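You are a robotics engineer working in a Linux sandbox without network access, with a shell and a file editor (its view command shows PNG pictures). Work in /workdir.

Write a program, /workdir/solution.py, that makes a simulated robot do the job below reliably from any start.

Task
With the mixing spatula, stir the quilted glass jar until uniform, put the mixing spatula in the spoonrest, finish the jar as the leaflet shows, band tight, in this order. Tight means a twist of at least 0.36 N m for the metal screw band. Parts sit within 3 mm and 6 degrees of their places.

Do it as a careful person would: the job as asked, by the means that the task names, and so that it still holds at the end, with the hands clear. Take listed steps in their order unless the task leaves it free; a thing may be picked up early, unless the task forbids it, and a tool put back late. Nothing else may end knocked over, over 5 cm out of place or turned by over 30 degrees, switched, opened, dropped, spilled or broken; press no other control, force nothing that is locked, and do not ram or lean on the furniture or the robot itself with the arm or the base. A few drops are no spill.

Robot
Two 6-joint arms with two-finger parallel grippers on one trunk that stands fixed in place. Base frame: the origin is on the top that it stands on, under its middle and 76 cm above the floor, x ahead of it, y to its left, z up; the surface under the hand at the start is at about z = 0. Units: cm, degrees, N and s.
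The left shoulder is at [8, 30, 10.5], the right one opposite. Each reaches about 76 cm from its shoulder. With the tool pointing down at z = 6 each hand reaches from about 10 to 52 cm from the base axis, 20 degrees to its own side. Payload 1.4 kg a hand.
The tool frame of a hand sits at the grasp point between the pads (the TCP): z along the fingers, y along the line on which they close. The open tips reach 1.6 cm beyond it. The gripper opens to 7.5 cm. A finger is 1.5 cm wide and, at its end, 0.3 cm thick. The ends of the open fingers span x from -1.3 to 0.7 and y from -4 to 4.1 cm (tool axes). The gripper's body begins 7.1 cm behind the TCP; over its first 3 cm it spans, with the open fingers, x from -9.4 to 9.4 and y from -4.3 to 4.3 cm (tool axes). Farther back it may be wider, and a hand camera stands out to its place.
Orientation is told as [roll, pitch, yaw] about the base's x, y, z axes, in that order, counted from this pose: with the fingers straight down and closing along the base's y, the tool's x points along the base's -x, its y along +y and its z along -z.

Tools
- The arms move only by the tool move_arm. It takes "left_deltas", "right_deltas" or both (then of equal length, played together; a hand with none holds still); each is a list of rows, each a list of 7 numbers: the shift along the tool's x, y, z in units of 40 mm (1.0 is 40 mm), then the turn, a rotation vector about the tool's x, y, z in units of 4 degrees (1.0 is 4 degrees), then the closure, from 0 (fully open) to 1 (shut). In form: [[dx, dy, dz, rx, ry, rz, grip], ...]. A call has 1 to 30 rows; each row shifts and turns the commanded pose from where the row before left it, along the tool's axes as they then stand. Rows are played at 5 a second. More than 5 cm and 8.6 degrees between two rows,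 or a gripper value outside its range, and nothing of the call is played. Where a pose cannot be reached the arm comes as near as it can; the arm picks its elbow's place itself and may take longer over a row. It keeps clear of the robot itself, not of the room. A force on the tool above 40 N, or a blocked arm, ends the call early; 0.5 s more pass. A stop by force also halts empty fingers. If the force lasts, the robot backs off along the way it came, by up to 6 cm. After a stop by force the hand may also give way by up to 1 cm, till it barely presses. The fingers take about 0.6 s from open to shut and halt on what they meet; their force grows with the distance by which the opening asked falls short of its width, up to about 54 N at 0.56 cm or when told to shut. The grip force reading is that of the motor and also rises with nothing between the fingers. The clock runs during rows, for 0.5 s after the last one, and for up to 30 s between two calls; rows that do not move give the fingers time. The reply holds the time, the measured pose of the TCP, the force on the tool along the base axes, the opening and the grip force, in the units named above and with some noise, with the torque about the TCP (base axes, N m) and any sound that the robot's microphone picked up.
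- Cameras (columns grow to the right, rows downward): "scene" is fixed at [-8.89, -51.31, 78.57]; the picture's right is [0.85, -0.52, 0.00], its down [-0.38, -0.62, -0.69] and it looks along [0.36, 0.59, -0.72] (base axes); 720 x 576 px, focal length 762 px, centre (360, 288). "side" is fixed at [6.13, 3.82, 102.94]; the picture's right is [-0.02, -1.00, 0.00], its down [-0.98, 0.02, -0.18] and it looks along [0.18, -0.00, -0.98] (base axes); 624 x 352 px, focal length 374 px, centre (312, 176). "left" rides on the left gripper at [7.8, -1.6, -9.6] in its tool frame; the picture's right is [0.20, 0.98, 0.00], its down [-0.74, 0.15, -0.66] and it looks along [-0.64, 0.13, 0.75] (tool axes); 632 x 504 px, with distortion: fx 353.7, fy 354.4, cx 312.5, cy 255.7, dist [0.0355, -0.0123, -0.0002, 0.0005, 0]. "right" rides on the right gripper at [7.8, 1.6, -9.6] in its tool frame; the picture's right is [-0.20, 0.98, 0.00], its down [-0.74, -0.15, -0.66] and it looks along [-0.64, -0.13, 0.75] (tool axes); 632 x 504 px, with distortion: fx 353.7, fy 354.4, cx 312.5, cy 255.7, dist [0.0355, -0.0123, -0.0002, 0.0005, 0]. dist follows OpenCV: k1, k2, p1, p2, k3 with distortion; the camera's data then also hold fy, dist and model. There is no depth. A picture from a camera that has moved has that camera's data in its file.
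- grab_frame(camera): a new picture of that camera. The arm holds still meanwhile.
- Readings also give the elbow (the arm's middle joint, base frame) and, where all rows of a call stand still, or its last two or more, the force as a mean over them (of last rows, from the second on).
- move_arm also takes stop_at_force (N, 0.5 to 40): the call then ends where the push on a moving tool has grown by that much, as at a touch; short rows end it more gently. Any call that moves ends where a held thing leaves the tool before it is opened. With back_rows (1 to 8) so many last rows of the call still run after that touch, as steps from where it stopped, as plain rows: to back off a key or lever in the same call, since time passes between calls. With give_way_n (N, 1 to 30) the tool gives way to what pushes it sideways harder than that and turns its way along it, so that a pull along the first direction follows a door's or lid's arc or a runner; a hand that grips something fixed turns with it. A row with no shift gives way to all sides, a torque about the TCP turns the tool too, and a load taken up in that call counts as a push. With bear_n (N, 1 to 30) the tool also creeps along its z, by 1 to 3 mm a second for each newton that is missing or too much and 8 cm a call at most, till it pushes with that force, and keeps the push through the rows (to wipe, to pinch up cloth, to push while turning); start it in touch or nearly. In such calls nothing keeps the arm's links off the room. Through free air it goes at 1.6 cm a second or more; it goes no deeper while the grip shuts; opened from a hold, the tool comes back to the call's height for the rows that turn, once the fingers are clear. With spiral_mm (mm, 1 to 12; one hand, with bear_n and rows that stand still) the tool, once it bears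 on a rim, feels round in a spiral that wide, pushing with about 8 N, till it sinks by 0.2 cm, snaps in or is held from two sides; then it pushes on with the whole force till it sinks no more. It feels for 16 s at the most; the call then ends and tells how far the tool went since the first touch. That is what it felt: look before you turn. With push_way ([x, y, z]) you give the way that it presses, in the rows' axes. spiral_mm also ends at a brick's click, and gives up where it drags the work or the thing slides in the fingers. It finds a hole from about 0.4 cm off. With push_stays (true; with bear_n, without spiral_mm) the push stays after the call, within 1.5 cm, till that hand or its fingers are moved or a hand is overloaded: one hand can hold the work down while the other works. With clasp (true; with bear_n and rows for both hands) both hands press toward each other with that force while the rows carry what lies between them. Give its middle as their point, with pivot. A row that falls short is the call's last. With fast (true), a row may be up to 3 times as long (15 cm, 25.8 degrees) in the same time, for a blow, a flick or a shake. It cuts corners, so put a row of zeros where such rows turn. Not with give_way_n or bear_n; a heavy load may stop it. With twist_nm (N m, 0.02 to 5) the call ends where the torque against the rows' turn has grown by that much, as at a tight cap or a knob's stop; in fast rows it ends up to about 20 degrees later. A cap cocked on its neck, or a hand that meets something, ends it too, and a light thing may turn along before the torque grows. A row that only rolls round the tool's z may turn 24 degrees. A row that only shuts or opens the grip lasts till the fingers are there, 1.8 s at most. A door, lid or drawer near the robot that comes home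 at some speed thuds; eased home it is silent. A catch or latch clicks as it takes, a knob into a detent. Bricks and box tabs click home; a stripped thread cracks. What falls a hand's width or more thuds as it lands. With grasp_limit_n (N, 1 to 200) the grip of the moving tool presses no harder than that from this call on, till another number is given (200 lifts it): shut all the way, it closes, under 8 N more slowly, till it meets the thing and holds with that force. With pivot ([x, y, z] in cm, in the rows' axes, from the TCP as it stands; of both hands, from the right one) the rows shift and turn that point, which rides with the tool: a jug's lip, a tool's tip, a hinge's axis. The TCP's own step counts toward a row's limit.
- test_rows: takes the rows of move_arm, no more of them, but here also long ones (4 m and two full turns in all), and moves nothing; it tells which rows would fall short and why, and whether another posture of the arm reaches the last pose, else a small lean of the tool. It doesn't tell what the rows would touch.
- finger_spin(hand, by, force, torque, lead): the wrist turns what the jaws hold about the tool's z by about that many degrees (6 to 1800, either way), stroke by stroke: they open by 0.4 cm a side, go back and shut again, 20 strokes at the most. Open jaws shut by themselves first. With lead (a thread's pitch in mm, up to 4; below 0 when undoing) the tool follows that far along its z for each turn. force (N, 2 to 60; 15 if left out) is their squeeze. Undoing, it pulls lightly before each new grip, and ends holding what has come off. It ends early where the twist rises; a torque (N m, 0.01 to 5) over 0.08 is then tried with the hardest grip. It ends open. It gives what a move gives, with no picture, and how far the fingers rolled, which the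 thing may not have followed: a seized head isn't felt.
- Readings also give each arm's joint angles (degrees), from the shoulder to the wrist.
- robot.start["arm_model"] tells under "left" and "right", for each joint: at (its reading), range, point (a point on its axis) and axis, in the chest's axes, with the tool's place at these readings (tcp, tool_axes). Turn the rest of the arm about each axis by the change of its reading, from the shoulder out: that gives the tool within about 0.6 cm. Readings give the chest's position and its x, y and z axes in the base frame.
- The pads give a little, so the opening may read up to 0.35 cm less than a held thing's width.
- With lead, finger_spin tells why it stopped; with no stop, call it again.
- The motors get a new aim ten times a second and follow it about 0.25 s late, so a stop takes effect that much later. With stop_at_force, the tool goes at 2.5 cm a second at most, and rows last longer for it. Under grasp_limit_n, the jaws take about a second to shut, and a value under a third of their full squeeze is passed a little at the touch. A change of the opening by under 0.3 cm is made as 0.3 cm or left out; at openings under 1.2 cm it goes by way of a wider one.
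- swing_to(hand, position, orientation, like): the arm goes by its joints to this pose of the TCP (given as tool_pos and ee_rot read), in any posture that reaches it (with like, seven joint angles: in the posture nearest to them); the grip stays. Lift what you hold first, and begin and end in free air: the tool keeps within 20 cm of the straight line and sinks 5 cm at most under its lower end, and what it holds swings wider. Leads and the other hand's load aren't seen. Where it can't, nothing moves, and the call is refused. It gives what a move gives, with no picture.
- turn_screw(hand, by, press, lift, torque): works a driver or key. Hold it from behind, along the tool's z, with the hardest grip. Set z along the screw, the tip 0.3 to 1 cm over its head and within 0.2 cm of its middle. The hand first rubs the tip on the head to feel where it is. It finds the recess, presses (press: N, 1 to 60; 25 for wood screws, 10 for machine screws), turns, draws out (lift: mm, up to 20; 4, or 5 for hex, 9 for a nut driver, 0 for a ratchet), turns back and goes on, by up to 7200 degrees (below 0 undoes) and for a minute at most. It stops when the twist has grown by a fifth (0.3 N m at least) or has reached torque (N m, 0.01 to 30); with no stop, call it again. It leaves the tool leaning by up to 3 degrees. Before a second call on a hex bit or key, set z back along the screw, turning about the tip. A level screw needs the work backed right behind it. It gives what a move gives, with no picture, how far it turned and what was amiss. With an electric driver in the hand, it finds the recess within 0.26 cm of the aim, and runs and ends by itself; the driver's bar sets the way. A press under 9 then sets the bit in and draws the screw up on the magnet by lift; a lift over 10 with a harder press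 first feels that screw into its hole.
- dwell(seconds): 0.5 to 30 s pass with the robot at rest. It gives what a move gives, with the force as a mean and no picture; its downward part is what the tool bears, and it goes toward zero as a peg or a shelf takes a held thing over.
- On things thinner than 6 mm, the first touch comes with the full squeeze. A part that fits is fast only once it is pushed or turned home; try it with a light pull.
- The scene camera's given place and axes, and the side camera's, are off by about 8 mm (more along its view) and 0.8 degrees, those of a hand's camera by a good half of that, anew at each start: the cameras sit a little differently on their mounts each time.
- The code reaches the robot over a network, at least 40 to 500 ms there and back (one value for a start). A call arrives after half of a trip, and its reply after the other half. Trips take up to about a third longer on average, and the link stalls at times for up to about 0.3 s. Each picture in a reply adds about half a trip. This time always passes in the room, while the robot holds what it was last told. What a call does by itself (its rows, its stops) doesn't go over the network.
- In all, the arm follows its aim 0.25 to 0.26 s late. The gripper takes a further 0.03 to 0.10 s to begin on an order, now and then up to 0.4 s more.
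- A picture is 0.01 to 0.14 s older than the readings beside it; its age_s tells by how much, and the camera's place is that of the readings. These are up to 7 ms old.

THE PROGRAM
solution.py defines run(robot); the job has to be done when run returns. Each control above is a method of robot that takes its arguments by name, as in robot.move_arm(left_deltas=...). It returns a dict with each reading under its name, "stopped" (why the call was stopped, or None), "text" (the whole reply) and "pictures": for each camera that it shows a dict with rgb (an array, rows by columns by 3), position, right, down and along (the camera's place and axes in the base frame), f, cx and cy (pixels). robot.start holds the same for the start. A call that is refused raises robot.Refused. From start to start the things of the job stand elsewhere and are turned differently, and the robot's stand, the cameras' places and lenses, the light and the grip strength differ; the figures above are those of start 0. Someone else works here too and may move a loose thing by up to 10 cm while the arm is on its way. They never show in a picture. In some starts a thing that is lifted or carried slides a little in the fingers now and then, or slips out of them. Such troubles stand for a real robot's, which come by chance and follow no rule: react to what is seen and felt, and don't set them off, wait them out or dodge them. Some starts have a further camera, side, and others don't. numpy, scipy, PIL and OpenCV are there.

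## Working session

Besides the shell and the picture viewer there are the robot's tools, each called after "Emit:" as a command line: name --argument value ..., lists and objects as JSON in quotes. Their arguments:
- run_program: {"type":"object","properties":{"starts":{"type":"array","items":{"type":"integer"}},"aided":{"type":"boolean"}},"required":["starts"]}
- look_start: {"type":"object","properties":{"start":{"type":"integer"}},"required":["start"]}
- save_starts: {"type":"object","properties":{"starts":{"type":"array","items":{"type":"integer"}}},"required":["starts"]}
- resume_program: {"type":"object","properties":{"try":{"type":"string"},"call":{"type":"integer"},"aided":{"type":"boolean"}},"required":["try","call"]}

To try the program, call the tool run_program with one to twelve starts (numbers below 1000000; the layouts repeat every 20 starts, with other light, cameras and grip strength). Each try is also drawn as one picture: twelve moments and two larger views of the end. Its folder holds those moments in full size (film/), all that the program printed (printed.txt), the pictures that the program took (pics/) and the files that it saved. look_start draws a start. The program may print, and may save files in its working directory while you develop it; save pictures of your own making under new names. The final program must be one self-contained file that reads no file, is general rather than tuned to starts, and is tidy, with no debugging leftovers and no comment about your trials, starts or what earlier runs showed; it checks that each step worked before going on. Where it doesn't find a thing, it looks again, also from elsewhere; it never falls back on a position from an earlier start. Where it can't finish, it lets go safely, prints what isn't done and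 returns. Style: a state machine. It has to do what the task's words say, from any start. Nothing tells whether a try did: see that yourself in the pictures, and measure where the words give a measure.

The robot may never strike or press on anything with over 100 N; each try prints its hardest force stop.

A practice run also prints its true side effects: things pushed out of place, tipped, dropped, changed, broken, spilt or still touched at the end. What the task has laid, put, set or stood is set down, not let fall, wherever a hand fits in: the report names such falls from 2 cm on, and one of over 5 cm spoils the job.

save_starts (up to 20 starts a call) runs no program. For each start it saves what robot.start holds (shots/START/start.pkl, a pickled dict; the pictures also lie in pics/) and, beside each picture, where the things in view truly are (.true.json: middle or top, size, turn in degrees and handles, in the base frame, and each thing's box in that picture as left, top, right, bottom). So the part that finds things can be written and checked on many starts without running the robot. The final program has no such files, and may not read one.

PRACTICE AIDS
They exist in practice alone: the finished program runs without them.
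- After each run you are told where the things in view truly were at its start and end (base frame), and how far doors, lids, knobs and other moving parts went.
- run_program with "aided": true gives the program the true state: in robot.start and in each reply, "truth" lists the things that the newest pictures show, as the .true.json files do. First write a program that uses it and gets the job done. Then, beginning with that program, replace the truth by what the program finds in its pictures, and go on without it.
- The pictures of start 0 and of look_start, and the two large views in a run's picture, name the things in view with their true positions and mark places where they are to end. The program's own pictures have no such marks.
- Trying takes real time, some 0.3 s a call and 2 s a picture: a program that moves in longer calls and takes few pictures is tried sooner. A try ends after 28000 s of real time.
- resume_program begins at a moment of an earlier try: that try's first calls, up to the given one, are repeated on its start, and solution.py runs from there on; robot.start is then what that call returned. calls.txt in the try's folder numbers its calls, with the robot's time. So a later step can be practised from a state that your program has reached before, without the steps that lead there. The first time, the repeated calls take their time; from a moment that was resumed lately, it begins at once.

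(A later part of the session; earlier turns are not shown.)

View /workdir/tmp/a.png

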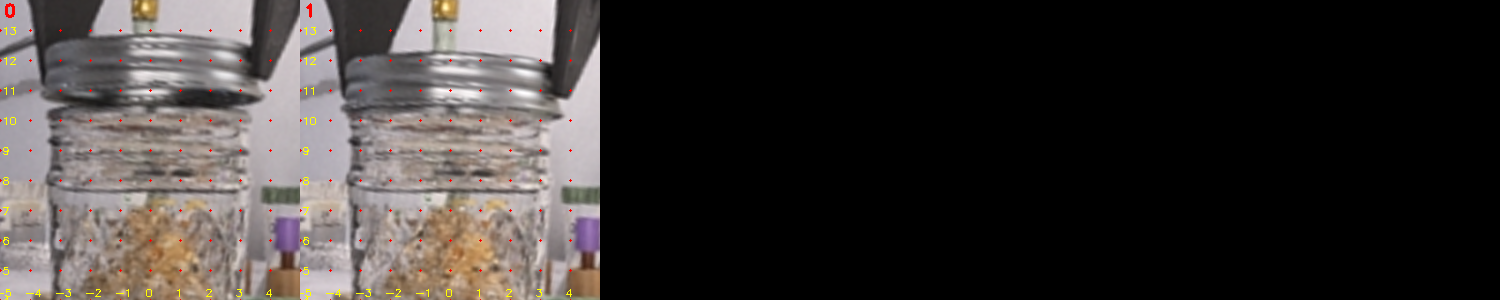

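```bash
cd /workdir && ls && wc -l src/*.py
```

```text
__pycache__
design.py
dev.py
dry.py
fit2.py
fitkin.py
kin.py
lab.py
lab2.py
last.sh
meas.py
mixlab.py
mont.py
pics
runs
sfm.py
shots
solution.py
src
start0
t.py
t_calib.py
tips.py
tmp
truth.py
   95 src/a_geom.py
  322 src/b_arm.py
  108 src/c_calib.py
  187 src/d_vision.py
    3 src/e_things.py
  715 total
```

```bash
cd /workdir && cat src/a_geom.py src/b_arm.py
```

```text
"""Stir a sugar scrub, then close and dress its jar as the leaflet shows.

Units are cm, degrees, N and N m. A pose is a 4 x 4 matrix in the base frame.
"""
import itertools

import cv2
import numpy as np
from scipy import ndimage
from scipy.optimize import least_squares
from scipy.spatial.transform import Rotation

X, Y, Z = np.eye(3)
DOWN = np.diag([-1.0, 1.0, -1.0])


class StepFailed(Exception):
    """A step did not work; the state machine may try it again."""


class Stopped(StepFailed):
    """The robot ended a move early."""


# ---------------------------------------------------------------- geometry

def unit(v):
    v = np.asarray(v, float)
    return v / np.maximum(np.linalg.norm(v, axis=-1, keepdims=True), 1e-12)


def turn(vector):
    """Rotation matrix of a rotation vector."""
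    return cv2.Rodrigues(np.radians(np.asarray(vector, float)))[0]


def turn_vector(matrix):
    return Rotation.from_matrix(matrix[:3, :3]).as_rotvec(degrees=True)


def pose(position=(0, 0, 0), rotation=np.eye(3)):
    result = np.eye(4)
    result[:3, :3], result[:3, 3] = rotation, position
    return result


def inverse(frame):
    return pose(-frame[:3, :3].T @ frame[:3, 3], frame[:3, :3].T)


def apply(frame, points):
    return np.asarray(points, float) @ frame[:3, :3].T + frame[:3, 3]


def shifted(frame, shift):
    return pose(frame[:3, 3] + shift, frame[:3, :3])


def level(position, yaw=0.0):
    """Pose of a thing that stands upright."""
    return pose(position, turn(yaw * Z))


def hand_turn(yaw, lean=0.0):
    """Tool rotation: fingers down, leant forward by lean, then turned by yaw."""
    return turn(yaw * Z) @ turn(-lean * Y) @ DOWN


def heading(v):
    return np.degrees(np.arctan2(v[1], v[0]))


def direction(yaw):
    return turn(yaw * Z) @ X


def wrap(angle):
    return (angle + 180) % 360 - 180


def tilt_of(frame):
    return np.degrees(np.arccos(np.clip(frame[2, 2], -1, 1)))


def gap(a, b):
    """Distance and angle between two poses."""
    return (np.linalg.norm(a[:3, 3] - b[:3, 3]),
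            np.linalg.norm(turn_vector(a[:3, :3].T @ b[:3, :3])))


def blend(a, b, share):
    twist = turn_vector(a[:3, :3].T @ b[:3, :3])
    return pose(a[:3, 3] + share * (b[:3, 3] - a[:3, 3]), a[:3, :3] @ turn(share * twist))


# ---------------------------------------------------------------- the robot

JOINTS = [0, 1, 3, 4, 5, 6]          # the readings also list a joint that cannot move
FULL_OPENING = 7.5
FRICTION = np.array([0.28, 0.62, 0.42, 0.42, 0.48, 0.45])   # how far a joint trails its aim
FLEX = np.array([0, 0.04, 0.04, 0.45, 0.6, 0.6])            # sag per N m of weight
PLAY = np.array([0.13, 0.025, 0.01, 0.01, 0.03, 0.035])     # slack behind each motor
STIFFNESS = np.array([80, 80, 80, 10, 10, 10])              # N m per radian
SHOULDER, WRIST = np.array([[0, 1, 0, 0, 0, 0], [0, 0, 0, 1, 1, 1]])
LINK_MASSES = np.array([0, 1.4, 1.0, 0.46, 0.35, 0.6])
HAND_CENTRE = (-3.4, 0, -10)
FINGERTIPS = np.array([[0.4, -4.0, 1.64], [0.4, 4.0, 1.64]])


class Chain:
    """Kinematics of one arm."""

    def __init__(self, start, side):
        model = start["arm_model"][side]
        chest = pose(start["chest position"], np.array(start["chest axes"]).T)
        self.home = np.array(model["at"])[JOINTS]
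        self.low, self.high = np.array(model["range"])[JOINTS].T
        self.points = apply(chest, np.array(model["point"])[JOINTS])
        self.axes = unit(np.array(model["axis"])[JOINTS] @ chest[:3, :3].T)
        axes = Rotation.from_matrix(chest[:3, :3] @ np.array(model["tool_axes"]).T).as_matrix()
        self.tool = pose(apply(chest, model["tcp"]), axes)

    def frames(self, joints):
        """Tool pose, and a point on and the direction of each joint's axis."""
        rotation, shift = np.eye(3), np.zeros(3)
        points, axes = [], []
        for point, axis, angle in zip(self.points, self.axes, joints - self.home):
            points.append(rotation @ point + shift)
            axes.append(rotation @ axis)
            rotation = rotation @ turn(axis * angle)
            shift = points[-1] - rotation @ point
        return pose(shift, rotation) @ self.tool, np.array(points), np.array(axes)

    def forward(self, joints):
        return self.frames(joints)[0]

    def solve(self, goal, seed):
        """Joint angles near seed for a tool pose, whatever their limits, or None."""
        joints = np.array(seed, float)
        for _ in range(60):
            tool, points, axes = self.frames(joints)
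            twist = cv2.Rodrigues(goal[:3, :3] @ tool[:3, :3].T)[0].ravel()
            error = np.r_[goal[:3, 3] - tool[:3, 3], 15 * twist]
            if np.linalg.norm(error) < 1e-3:
                return joints
            jacobian = np.vstack([np.cross(axes, tool[:3, 3] - points).T, 15 * axes.T])
            step = np.degrees(np.linalg.solve(jacobian.T @ jacobian + 0.1 * np.eye(6),
                                              jacobian.T @ error))
            joints += step * min(1, 20 / np.abs(step).max())
        return None

    def margin(self, joints):
        """Distance to the nearest joint limit."""
        if joints is None:
            return -np.inf
        return np.minimum(joints - self.low, self.high - joints).min()

    def sag(self, joints):
        """How far the links' weight bends each joint beyond its reading."""
        tool, points, axes = self.frames(joints)
        centres = np.vstack([(points[:4] + points[1:5]) / 2, points[5], apply(tool, HAND_CENTRE)])
        weights = np.outer(LINK_MASSES, -0.0981 * Z)
        torques = [np.cross(centres[j:] - points[j], weights[j:]).sum(0) @ axes[j]
                   for j in range(6)]
        return FLEX * torques


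class View:
    """A picture with the pose of its camera."""

    def __init__(self, picture, camera):
        self.rgb = np.ascontiguousarray(picture["rgb"], np.uint8)
        self.grey = cv2.cvtColor(self.rgb, cv2.COLOR_RGB2GRAY)
        self.focal = np.array([picture["f"], picture.get("fy", picture["f"])], float)
        self.centre = np.array([picture["cx"], picture["cy"]], float)
        self.distortion = np.array(picture.get("dist", np.zeros(5)), float)
        self.camera = camera
        self.joints = self.tool = self.opening = None

    def project(self, points):
        local = apply(inverse(self.camera), points)
        xy = np.clip(local[..., :2] / np.maximum(local[..., 2:], 0.01), -30, 30)
        r2 = np.minimum((xy * xy).sum(-1, keepdims=True), 2)
        k1, k2 = self.distortion[:2]
        return xy * (1 + k1 * r2 + k2 * r2 * r2) * self.focal + self.centre

    def local_rays(self, pixels):
        """Unit directions of pixels in the camera's own axes."""
        raw = (np.asarray(pixels, float).reshape(-1, 1, 2) - self.centre) / self.focal
        xy = cv2.undistortPoints(raw, np.eye(3), self.distortion).reshape(-1, 2)
        return unit(np.c_[xy, np.ones(len(xy))])


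def stated_camera(picture):
    axes = np.array([picture["right"], picture["down"], picture["along"]], float).T
    return pose(picture["position"], Rotation.from_matrix(axes).as_matrix())


class Arm:
    """One arm, steered in true (calibrated) poses, with its joints' friction fed forward."""

    def __init__(self, rig, side):
        start = rig.robot.start
        self.rig, self.side = rig, side
        self.chain = Chain(start, side)
        self.base = self.chain.points[0]
        self.stated_mount = inverse(self.chain.tool) @ stated_camera(start["pictures"][side])
        self.mount, self.offsets, self.support = self.stated_mount, np.zeros(6), 0
        self.joints = self.goal = self.chain.home      # read and wanted joint angles
        self.lead = np.zeros(6)                        # the motors' aim is goal + lead
        self.slack = np.zeros(6)
        self.aim = None                                # the commanded pose, where known
        self.bearing, self.bearing_point = 0.0, Z      # a downward push, and where it acts
        self.closure = 0.0
        self.note(start)

    def note(self, reply):
        """Take in the readings of a reply."""
        def reading(name):
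            return np.array(reply[f"{self.side}_{name}"], float)

        rotation = Rotation.from_euler("xyz", reading("ee_rot"), degrees=True).as_matrix() @ DOWN
        coarse = reading("joint angles")[JOINTS]
        fine = self.chain.solve(pose(reading("tool_pos"), rotation), coarse)
        joints = coarse if fine is None else fine
        self.slack = np.clip(self.slack + joints - self.joints, -PLAY, PLAY)
        self.joints = joints
        self.force = reading("mean force" if f"{self.side}_mean force" in reply else "wrist_force")
        self.torque = reading("wrist_torque")
        self.opening = float(reading("grip_width"))

    def true_pose(self, joints):
        return self.chain.forward(joints + self.chain.sag(joints) + self.offsets)

    @property
    def pose(self):
        return self.true_pose(self.joints - self.slack)

    @property
    def target(self):
        return self.true_pose(self.goal)

    def joints_for(self, tool, seed=None):
        """Readings at which the hand truly has this pose, or None."""
        if seed is None:
            swivel = heading(tool[:3, 3] - self.base) * self.chain.axes[0, 2]
            seed = np.array([swivel, 15, 90, 55, 90, 0])
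        joints = self.chain.solve(tool, seed + self.offsets)
        if joints is None:
            return None
        joints[5] = wrap(joints[5])
        return joints - self.offsets - self.chain.sag(joints)

    def margin(self, *tools):
        """Least room to a joint limit over a run of poses."""
        least, joints = np.inf, None
        for tool in tools:
            joints = self.joints_for(tool, joints)
            least = min(least, self.chain.margin(joints))
        return least

    def anchor(self):
        """Give the motors an aim that is known again: where the arm stands."""
        joints = np.clip(self.joints, self.chain.low + 1, self.chain.high - 1)
        tool = self.chain.forward(joints)
        angles = Rotation.from_matrix(tool[:3, :3] @ DOWN).as_euler("xyz", degrees=True)
        try:
            self.rig.call("swing_to", hand=self.side, position=tool[:3, 3].tolist(),
                          orientation=angles.tolist(), like=np.insert(joints, 2, 0).tolist())
            self.aim = tool
        except self.rig.robot.Refused:
            self.aim = None
        self.goal, self.lead, self.bearing = joints, np.zeros(6), 0.0

    def play(self, path, still=0, **options):
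        """Run through joint angles, one row each, then stand for some rows."""
        if self.aim is None:
            self.anchor()
        if self.aim is None:
            self.aim = self.chain.forward(self.goal)
        path = list(path) + [path[-1] if len(path) else self.goal] * still
        for first in range(0, len(path), 30):
            rows = []
            for goal in path[first:first + 30]:
                lead = self.lead + 5 * (goal - self.goal)
                reach = FRICTION + PLAY
                lead = np.clip(lead, np.minimum(self.lead, -reach), np.maximum(self.lead, reach))
                self.slack = np.clip(self.slack + goal - self.goal, -PLAY, PLAY)
                self.joints = self.joints + goal - self.goal
                rows.append(self.row(goal, lead))
            self.send(rows, **options)

    def row(self, goal, lead):
        """The row to a new aim. The robot rounds rows, so the rest is carried over."""
        torques = self.levers(goal, self.bearing_point) @ Z * -self.bearing / 100
        aim = np.clip(goal + lead + np.degrees(torques / STIFFNESS),
                      self.chain.low + 0.3, self.chain.high - 0.3)
        self.goal, self.lead = goal, lead
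        step = inverse(self.aim) @ self.chain.forward(aim)
        shift, twist = step[:3, 3].round(2), turn_vector(step).round(2)
        self.aim = self.aim @ pose(shift, turn(twist))
        return [*(shift / 4).tolist(), *(twist / 4).tolist(), self.closure]

    def send(self, rows, **options):
        try:
            reply = self.rig.call("move_arm", **{f"{self.side}_deltas": rows}, **options)
        except self.rig.robot.Refused as refusal:
            self.anchor()
            raise StepFailed(f"a move of the {self.side} arm was refused: {refusal}")
        if reply["stopped"] or any("out of reach" in key for key in reply):
            self.anchor()
            raise Stopped(f"the {self.side} arm stopped: {reply['stopped'] or 'out of reach'}")

    def swing(self, *postures, pace=1.0, still=0):
        """Go through postures on straight lines in joint space."""
        if min(self.chain.margin(posture) for posture in postures) < 0:
            raise StepFailed(f"the {self.side} arm cannot take the posture it needs")
        path, last = [], self.goal
        for posture in np.array(postures, float):
            samples = [self.chain.forward(q) for q in np.linspace(last, posture, 9)]
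            length, angle = 8 * np.max([gap(a, b) for a, b in zip(samples, samples[1:])], 0)
            count = int(max(length / 2.8, angle / 6, np.abs(posture - last).max() / 8) / pace) + 1
            path += list(np.linspace(last, posture, count + 1)[1:])
            last = posture
        self.play(path, still)

    def follow(self, tools, still=0):
        """Run through tool poses, one row each."""
        path, joints = [], self.goal
        for tool in tools:
            joints = self.joints_for(tool, joints)
            if self.chain.margin(joints) < 0:
                raise StepFailed(f"the {self.side} hand cannot reach {tool[:3, 3].round(1)}")
            path.append(joints)
        self.play(path, still)

    def move(self, *tools, speed=10.0, still=0):
        """Go through tool poses on straight lines, at speed cm a second."""
        path, last = [], self.target
        for tool in tools:
            length, angle = gap(last, tool)
            count = int(max(5 * length / speed, angle / min(6, 2 + speed / 2))) + 1
            path += [blend(last, tool, (k + 1) / count) for k in range(count)]
            last = tool
        self.follow(path, still)

    def shift(self, by, speed=6.0, still=0):
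        self.move(shifted(self.target, by), speed=speed, still=still)

    def settle(self, tool, point=(0, 0, 1), within=0.05, tries=8):
        """Bring a point of the tool exactly over its place at the given pose.

        Only the wrist moves. It backs off and comes again each time, since a
        sticking joint does not follow a small change of its aim.
        """
        wanted, overshoot = apply(tool, point), np.zeros(6)
        for count in range(tries):
            error = (wanted - apply(self.pose, point))[:2]
            if np.linalg.norm(error) < within * (1 + count / 12):
                break
            levers = np.radians(self.levers(self.joints, point))[3:, :2]
            change = np.linalg.solve(levers @ levers.T + 0.002 * np.eye(3), levers @ error)
            goal = self.joints + np.r_[0, 0, 0, np.clip(change, -2, 2)]
            back, forth = -WRIST * (FRICTION + 0.6), WRIST * (0.8 * FRICTION - overshoot)
            self.send([self.row(goal, lead) for lead in (back, back, forth)])
            overshoot += (self.joints - goal) / (count + 2)
        self.goal, self.lead = self.joints, self.goal + self.lead - self.joints

    def dip(self, depth, point=(0, 0, 1)):
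        """Lower a point of the tool by the shoulder alone; the other joints stay stuck."""
        angle = -depth / np.radians(self.levers(self.joints, point))[1, 2]
        goals = np.linspace(self.joints, self.joints + SHOULDER * angle, int(depth / 0.2) + 3)
        self.send([self.row(goal, SHOULDER * FRICTION) for goal in [*goals, goals[-1], goals[-1]]])

    def press(self, force, point=(0, 0, 1)):
        """Bear straight down on what a point of the tool touches."""
        self.bearing_point = point
        rows = []
        for self.bearing in np.linspace(self.bearing, force, int(abs(force - self.bearing) / 4) + 2):
            rows.append(self.row(self.goal, self.lead))
        self.send(rows + [self.row(self.goal, self.lead) for _ in range(3)])

    def levers(self, joints, point):
        """How a point of the tool moves for a radian of each joint."""
        tool, points, axes = self.chain.frames(joints + self.offsets)
        return np.cross(axes, apply(tool, point) - points)

    def open(self, width=FULL_OPENING):
        self.closure = float(np.clip(1 - width / FULL_OPENING, 0, 1))
        self.play([], still=2)

    def shut(self, force):
        self.closure = 1.0
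        self.play([], still=4, grasp_limit_n=force)

    def look(self):
        picture = self.rig.robot.grab_frame(camera=self.side)["pictures"][self.side]
        view = View(picture, self.pose @ self.mount)
        view.tool, view.opening = self.pose, self.opening
        view.joints = self.joints - self.slack + self.chain.sag(self.joints)
        return view


class Rig:
    """The robot with its two arms."""

    def __init__(self, robot):
        self.robot = robot
        self.left, self.right = Arm(self, "left"), Arm(self, "right")

    def call(self, name, **arguments):
        reply = getattr(self.robot, name)(**arguments)
        self.left.note(reply)
        self.right.note(reply)
        return reply
```

```bash
cd /workdir && cat src/d_vision.py src/e_things.py && cat lab2.py dev.py && cat solution.py && cat last.sh
```

```text
# ---------------------------------------------------------------- measuring by edges

FINGER = np.array([[0.7, 0, 1.6], [-0.6, 0, 1.5], [-4.5, 0, -4.1], [-9, 0, -6.5], [1.2, 0, -5.7],
                   [0.7, 0.35, 1.6], [0.9, 0.9, -1.0], [1.4, 2.8, -5.7], [1.4, 2.8, -7.2]])


def clear_mask(view):
    """The part of a hand camera's picture that its own hand leaves free."""
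    mask = np.zeros(view.grey.shape, np.uint8)
    mask[2:420, 2:-2] = 1
    for side in (-1, 1):
        corners = (FINGER + Y * view.opening / 2) * (1, side, 1)
        hull = cv2.convexHull(view.project(apply(view.tool, corners)).round().astype(np.int32))
        cv2.fillPoly(mask, [hull], 0)
        cv2.polylines(mask, [hull], True, 0, 7)
    return mask


def sample(image, pixels, method=cv2.INTER_LINEAR):
    return cv2.remap(image, pixels.astype(np.float32), None, method)


class Circle:
    """A level circular edge; arc limits it to a range of angles from the viewer's side."""

    def __init__(self, radius, z, y=0.0, arc=(0, 180)):
        self.radius, self.centre, self.arc = radius, np.array([0, y, z]), arc

    def seen_from(self, eye):
        angles = np.linspace(-180, 180, int(14 + 18 * self.radius), endpoint=False)
        angles = angles[(np.abs(angles) >= self.arc[0]) & (np.abs(angles) <= self.arc[1])]
        angles = np.radians(angles + heading(eye - self.centre))
        outward = np.c_[np.cos(angles), np.sin(angles), 0 * angles]
        return self.centre + self.radius * outward, np.cross(Z, outward)


class Flanks:
    """The two sides of an upright cylinder or cone, from one (radius, z) to another."""

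    def __init__(self, low, high, y=0.0):
        self.low, self.high, self.foot = np.array(low), np.array(high), Y * y

    def seen_from(self, eye):
        eye = eye - self.foot
        slope = (self.high - self.low)[0] / (self.high - self.low)[1]
        radii, heights = np.linspace(self.low, self.high, int(3 + 4 * (self.high - self.low)[1])).T
        cosine = (radii + slope * (eye[2] - heights)) / np.hypot(*eye[:2])
        angles = np.arccos(np.clip(cosine, -1, 1))
        angles = np.r_[angles, -angles] + np.radians(heading(eye))
        outward = np.c_[np.cos(angles), np.sin(angles), 0 * angles]
        points = self.foot + outward * np.tile(radii, 2)[:, None] + np.outer(np.tile(heights, 2), Z)
        return points, unit(Z + slope * outward)


class Outline:
    """A chain of straight edges."""

    def __init__(self, corners):
        points, tangents = [], []
        for a, b in zip(np.array(corners, float), np.array(corners[1:], float)):
            count = int(3 * np.linalg.norm(b - a)) + 2
            points += list(np.linspace(a, b, 2 * count + 1)[1::2])
            tangents += [unit(b - a)] * count
        self.points, self.tangents = np.array(points), np.array(tangents)

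    def seen_from(self, eye):
        return self.points, self.tangents


def edge_strips(edges, frame, view, offsets):
    """Edge strength across each visible edge point, and how a change of pose moves the point."""
    eye = apply(inverse(frame), view.camera[:3, 3])
    points, tangents = (np.vstack(part) for part in zip(*(edge.seen_from(eye) for edge in edges)))
    pixels = view.project(apply(frame, points))
    along = unit(view.project(apply(frame, points + 0.01 * tangents)) - pixels)
    across = along[:, ::-1] * (1, -1)
    motions = [np.broadcast_to(axis, points.shape) for axis in (X, Y, Z)]
    motions += [np.radians(np.cross(axis, points)) for axis in (X, Y, Z)]
    slopes = np.array([((view.project(apply(frame, points + 0.01 * motion)) - pixels) * across).sum(1)
                       for motion in motions]).T / 0.01
    grid = pixels[:, None] + across[:, None] * offsets[:, None]
    image = cv2.GaussianBlur(np.log(view.rgb + np.float32(25)), (0, 0), 0.7)
    colours = np.mean([sample(image, grid + k * along[:, None]) for k in (-1.5, 0, 1.5)], 0)
    change = ndimage.gaussian_filter1d(colours, 1, axis=1, order=1) / (offsets[1] - offsets[0])
    lightness = change.mean(2, keepdims=True)
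    strength = np.sqrt(lightness[..., 0] ** 2 + 4 * ((change - lightness) ** 2).sum(2))
    clear = sample(clear_mask(view), grid, cv2.INTER_NEAREST)
    visible = clear[:, len(offsets) // 2] > 0
    return (strength * clear)[visible], slopes[visible]


def fit_edges(edges, guess, views, spread, seed=0):
    """The pose near guess at which a thing's edges lie on those in the pictures.

    spread is the doubt about its shifts and turns in its own axes. Also gives
    the share of its visible edge that was found.
    """
    spread, offsets = np.array(spread, float), np.arange(-40, 40.1, 0.5)
    random = np.random.default_rng(seed)
    frame, moved, share = guess, np.zeros(6), 0.0
    for width in (1.0, 0.2, 0.0):
        strips = [edge_strips(edges, frame, view, offsets) for view in views]
        strength, slopes = (np.vstack(part) for part in zip(*strips))
        if len(slopes) < 12:
            return guess, 0.0
        slopes = slopes * spread
        before, here, after = strength[:, :-2], strength[:, 1:-1], strength[:, 2:]
        peaks = (here > before) * (here >= after) * here ** 2 / (here ** 2 + 0.025 ** 2)
        places = offsets[1:-1] + 0.25 * (after - before) / np.maximum(2 * here - before - after, 1e-9)
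        places = np.where(peaks > 0, places, 1e3)
        step = best_alignment(peaks, slopes, moved, width, random) if width else np.zeros(6)
        rows = np.arange(len(slopes))
        for tolerance in (2, 1.5, 1, 1, 0.8, 0.8):
            votes = peaks * np.exp(-0.5 * ((places - (slopes @ step)[:, None]) / tolerance) ** 2)
            nearest, weight = places[rows, votes.argmax(1)], votes.max(1)
            step = np.linalg.solve(slopes.T * weight @ slopes + 2 * np.eye(6),
                                   slopes.T @ (weight * nearest) - 2 * moved)
        frame = frame @ pose((step * spread)[:3], turn((step * spread)[3:]))
        moved, share = moved + step, weight.mean()
    return frame, share


def best_alignment(peaks, slopes, moved, width, random):
    """Random search, from coarse to fine, for the step that puts most points on edges."""
    rows = np.unique(np.linspace(0, len(slopes) - 1, 260).astype(int))
    steps = width * random.normal(size=(4000, 6))
    scale = 1 / np.maximum(np.sqrt((slopes ** 2).mean(0)), 1e-6)
    for blur in (2.5, 1.8, 1.3, 1.0, 0.8):
        kernel = -0.5 * (np.arange(-12, 13) / 2 / blur) ** 2
        field = np.exp(ndimage.grey_dilation(np.log(peaks[rows] + 1e-6), structure=kernel[None]))
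        columns = (2 * steps @ slopes[rows].T + field.shape[1] / 2).astype(int)
        scores = field[np.arange(len(rows)), columns.clip(0, field.shape[1] - 1)].mean(1)
        scores -= 0.003 * ((steps + moved) ** 2).sum(1)
        best = steps[np.argsort(-scores)[:60]]
        noise = random.normal(size=(1500, 6)) * np.minimum(0.7 * blur * scale, 0.4)
        steps = np.vstack([best, np.repeat(best, 25, 0) + noise])
    return best[0]


# ---------------------------------------------------------------- finding things

PLAN_SCALE = 5                                       # pixels to the cm
PLAN = np.stack(np.meshgrid(np.arange(4, 58, 1 / PLAN_SCALE), np.arange(-36, 46, 1 / PLAN_SCALE),
                            [0.0], indexing="ij"), -1)[:, :, 0]


class Plan:
    """All views laid onto one level plane, where only what lies at that height is sharp."""

    def __init__(self, views, z):
        self.points = PLAN + z * Z
        total = np.zeros(PLAN.shape[:2] + (6,), np.float32)
        for view in views:
            pixels = view.project(self.points)
            image = cv2.GaussianBlur(np.log(view.rgb + np.float32(25)), (0, 0), 1)
            mask = clear_mask(view)
            colour = sample(image - np.median(image[::4, ::4][mask[::4, ::4] > 0], 0), pixels)
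            way = view.camera[:3, 3] - self.points
            weight = cv2.erode(sample(mask, pixels, cv2.INTER_NEAREST), np.ones((3, 3), np.uint8))
            weight = weight * np.clip(30 * way[..., 2] / (way ** 2).sum(2) - 0.15, 0, 1)
            gx, gy = (cv2.Sobel(colour, cv2.CV_32F, *order) / 8 for order in ((0, 1), (1, 0)))
            power = (gx * gx + gy * gy).mean(2) + 0.05 ** 2
            layers = np.dstack([colour, (gx * gx - gy * gy).mean(2) / power,
                                (2 * gx * gy).mean(2) / power, np.ones_like(power)])
            total += weight[..., None] * layers
        layers = total / (total[..., 5:] + 0.3)
        self.red, self.green, self.blue, self.straight, self.slanted, self.seen = layers.transpose(2, 0, 1)

    def ring(self, radius):
        """How well each point is the centre of a circular edge."""
        x, y = stamp_axes(radius + 1)
        weight = np.exp(-0.5 * ((np.hypot(x, y) - radius) / 0.12) ** 2)
        weight /= weight.sum() * (x * x + y * y + 1e-9)
        return stamped(self.straight, weight * (x * x - y * y)) + stamped(self.slanted, weight * 2 * x * y)


def stamp_axes(reach, yaw=0.0):
    steps = np.arange(-int(reach * PLAN_SCALE), int(reach * PLAN_SCALE) + 1) / PLAN_SCALE
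    x, y = np.meshgrid(steps, steps, indexing="ij")
    c, s, _ = direction(yaw)
    return c * x + s * y, c * y - s * x


def stamped(layer, stamp):
    return cv2.filter2D(np.float32(layer), -1, np.float32(stamp), borderType=cv2.BORDER_CONSTANT)


LID=[Circle(3.35,-.05,arc=(60,180)),Circle(2.64,-.05)]
BAND=[Circle(2.87,1.6,arc=(0,120)),Circle(3.44,1.6,arc=(105,180)),Circle(3.68,.1,arc=(0,70))]
JAR=[Circle(3.25,10.0,arc=(90,180)),Circle(3.0,10.05,arc=(0,60)),Circle(3.0,.4,arc=(0,60)),Flanks((3.0,.6),(3.2,7))]
from meas import *
class Lab:
    def __init__(s,robot,name,keys):
        s.d=load(name,robot);s.rig=s.d['rig'];s.R=s.rig.robot;s.L=s.rig.left;s.O=s.rig.right;s.ims=[];s.V={};s.keys=keys;s.A=s.L;s.was={}
    def st(s,tag):
        t=[s.R.say(k) for k in s.keys];n=' | '.join(x for x,k in zip(t,s.keys) if s.was.get(k)!=x);s.was=dict(zip(s.keys,t))
        log(tag,'tcp',s.A.pose[:3,3],'w',s.A.opening,'F',s.A.force.round(1),'T',s.A.torque,n)
    def see(s,tag,E,F,sp,a=None,show=True):
        v=(a or s.A).look();s.V[tag]=v;G,q=fit_edges(E,F,[v],sp)
        if show: s.ims.append(overlay(v,E,G,360))
        s.st('%d %s %s t%.1f y%.1f q%.2f'%(len(s.ims)-1,tag,G[:3,3],tilt_of(G),heading(G[:3,0]),q));return G
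    def snap(s,tag,a=None):
        v=(a or s.A).look();s.V[tag]=v;s.ims.append(v.rgb[:420,106:526]);s.st('%d %s'%(len(s.ims)-1,tag));return v
    def save(s,name,**k): save(name,s.rig,V=s.V,**k)
    def __enter__(s): return s
    def __exit__(s,*a): montage(s.ims,5,300,'m.png')
"""dev harness: loads src/*.py into module 'core'"""
import sys,types,glob,pickle,os,time,traceback
sys.path.insert(0,'/workdir')
core=types.ModuleType('core');sys.modules['core']=core
for f in sorted(glob.glob('/workdir/src/*.py')): exec(compile(open(f).read(),f,'exec'),core.__dict__)
from core import *
from mont import montage
np.set_printoptions(precision=2,suppress=True,linewidth=220)
_log=None
def log(*a):
    global _log
    if _log is None: _log=open('log.txt','a')
    print(*[round(float(x),2) if isinstance(x,(float,np.floating)) else x for x in a],file=_log,flush=True)
core.log=log
STD=('stopped','text','t','truth','pictures','chest position','chest axes','taken')
class Proxy:
    def __init__(s,robot,n=0): s.r=robot;s.n=n;s.start=robot.start;s.Refused=robot.Refused;s.truth={};s.take(robot.start);s.t=0;s.hook=None
    def take(s,rep):
        for t in rep.get('truth') or []: s.truth[t['name']]=t
    def __getattr__(s,name):
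        if name.startswith('__'): raise AttributeError(name)
        def f(**kw):
            s.n+=1
            try: rep=getattr(s.r,name)(**kw)
            except s.Refused as e: log('#',s.n,name,'REFUSED',e);raise
            s.take(rep);s.t=rep.get('t',s.t);s.last=rep
            ex={k:v for k,v in rep.items() if k not in STD and not k.startswith(('left_','right_')) and 'joints allow' not in k}
            if ex or rep['stopped']: log('#',s.n,name,rep['stopped'] or '',ex)
            if s.hook: s.hook(name,kw,rep)
            return rep
        return f
    def T(s,key):
        t=[v for k,v in s.truth.items() if key in k][0];return t
    def say(s,*keys): return ' | '.join(f"{k} {s.T(k).get('centre')} y{s.T(k)['yaw']} t{s.T(k).get('tilt')}" for k in keys)
def save(name,rig,**extra):
    r=rig.robot;rig.robot=None
    pickle.dump(dict(rig=rig,n=r.n,truth=r.truth,**extra),open(name+'.pkl','wb'));rig.robot=r
    log('saved',name,'call',r.n);print('saved',name,'call',r.n)
def load(path,robot=None):
    d=pickle.load(open(f'/workdir/runs/{path}.pkl','rb'))
    for a in (d['rig'].left,d['rig'].right):
        if not hasattr(a,'aim'): a.aim=None
        if not hasattr(a,'bearing'): a.bearing=0.;a.bearing_point=Z
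    if type(robot).__name__=='Fake': robot.adopt(d['rig'])
    if robot is not None:
        p=Proxy(robot,d['n']);p.truth={**d['truth'],**p.truth};d['rig'].robot=p
    return d
def fixed(robot,cam='scene'):
    p=robot.grab_frame(camera=cam)['pictures'][cam];return View(p,stated_camera(p))
SURVEY={'left':[(0,-10,95,75,90,-30),(-5,-30,110,75,90,-90),(25,-25,110,80,115,-95),(40,0,110,80,135,-80),(40,-5,95,80,115,-100),(80,-25,125,75,140,-95),(35,-20,105,82,90,0),(-5,-10,115,75,45,50),(0,-25,120,80,45,80),(5,-20,100,75,65,60),(10,10,85,80,65,90),(25,-15,120,30,70,100),(45,-5,90,80,75,85),(40,-15,95,75,95,95)],
'right':[(0,-10,95,75,90,-30),(-5,-30,110,75,90,-90),(50,-10,115,55,125,-100),(55,10,75,80,105,-100),(75,-5,105,75,135,-95),(60,-15,105,80,120,-75),(35,-20,105,82,90,0),(40,0,90,80,65,80),(15,15,90,80,40,65),(20,0,110,70,45,90),(-5,-15,115,70,40,85),(10,-20,125,35,40,75),(25,-25,120,65,50,85),(5,-30,110,80,60,70)]}
PARK=(0,-20,105,70,90,0)
def view_pose(arm,point,toward,dist,roll,pixel=(0,-0.3)):
    """tool pose: camera at point - toward*dist, point at normalised pixel"""
    ray=arm.mount[:3,:3]@unit([*pixel,1]);R0=hand_turn(roll,0);a=R0@ray;b=unit(toward)
    R=turn(unit(np.cross(a,b))*np.degrees(np.arccos(a@b)))@R0
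    return pose(np.array(point)-b*dist-R@arm.mount[:3,3],R)
import sys; sys.path.insert(0,'/workdir')
from lab2 import *
def run(robot):
    with Lab(robot,'018_start8/bandheld',('flat','quilted','band')) as b:
        L,O=b.L,b.O;hold,top,V=b.d['hold'],b.d['top'],b.d['V']
        top=fit_edges(LID,top,[V['c']],[.2,.2,.2,0,0,0])[0];v=V['band4'];hold=inverse(v.tool)@fit_edges(BAND,v.tool@hold,[v],[.2,.2,.2,0,0,0])[0];pt=hold[:3,3];log(top[:3,3],pt)
        def obs(t): v=O.look();b.ims.append(upright(v,top[:2,3],5,(4,14),30));b.st('%d %s'%(len(b.ims)-1,t))
        T=level(top[:3,3]+.7*Z,40)@inverse(hold)
        L.move(shifted(L.target,2*Z),shifted(T,[1,1,2]),shifted(T,.8*Z),T,speed=4);n=b.R.n;L.settle(T,pt,.04);obs('settled in %d'%(b.R.n-n))
        L.dip(1.1,pt);obs('dip')
        if apply(L.pose,pt)[2]>top[2,3]-.15: return
        L.dip(1,pt);obs('down')
        L.goal=L.joints;L.press(5,pt);obs('press')
        b.save('bandon',hold=hold,top=top)
        for k in range(6):
            L.move(level(np.r_[top[:2,3],apply(L.pose,pt)[2]-.05],10-30*k)@inverse(hold),speed=8,still=3);obs('turn %.1f'%(L.joints-L.goal)[5])
        b.save('turned',hold=hold,top=top)
cd /workdir; d=$(ls -d runs/* | tail -1); echo $d; cat $d/log.txt; cp $d/m.png tmp/a.png; date +%T
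```

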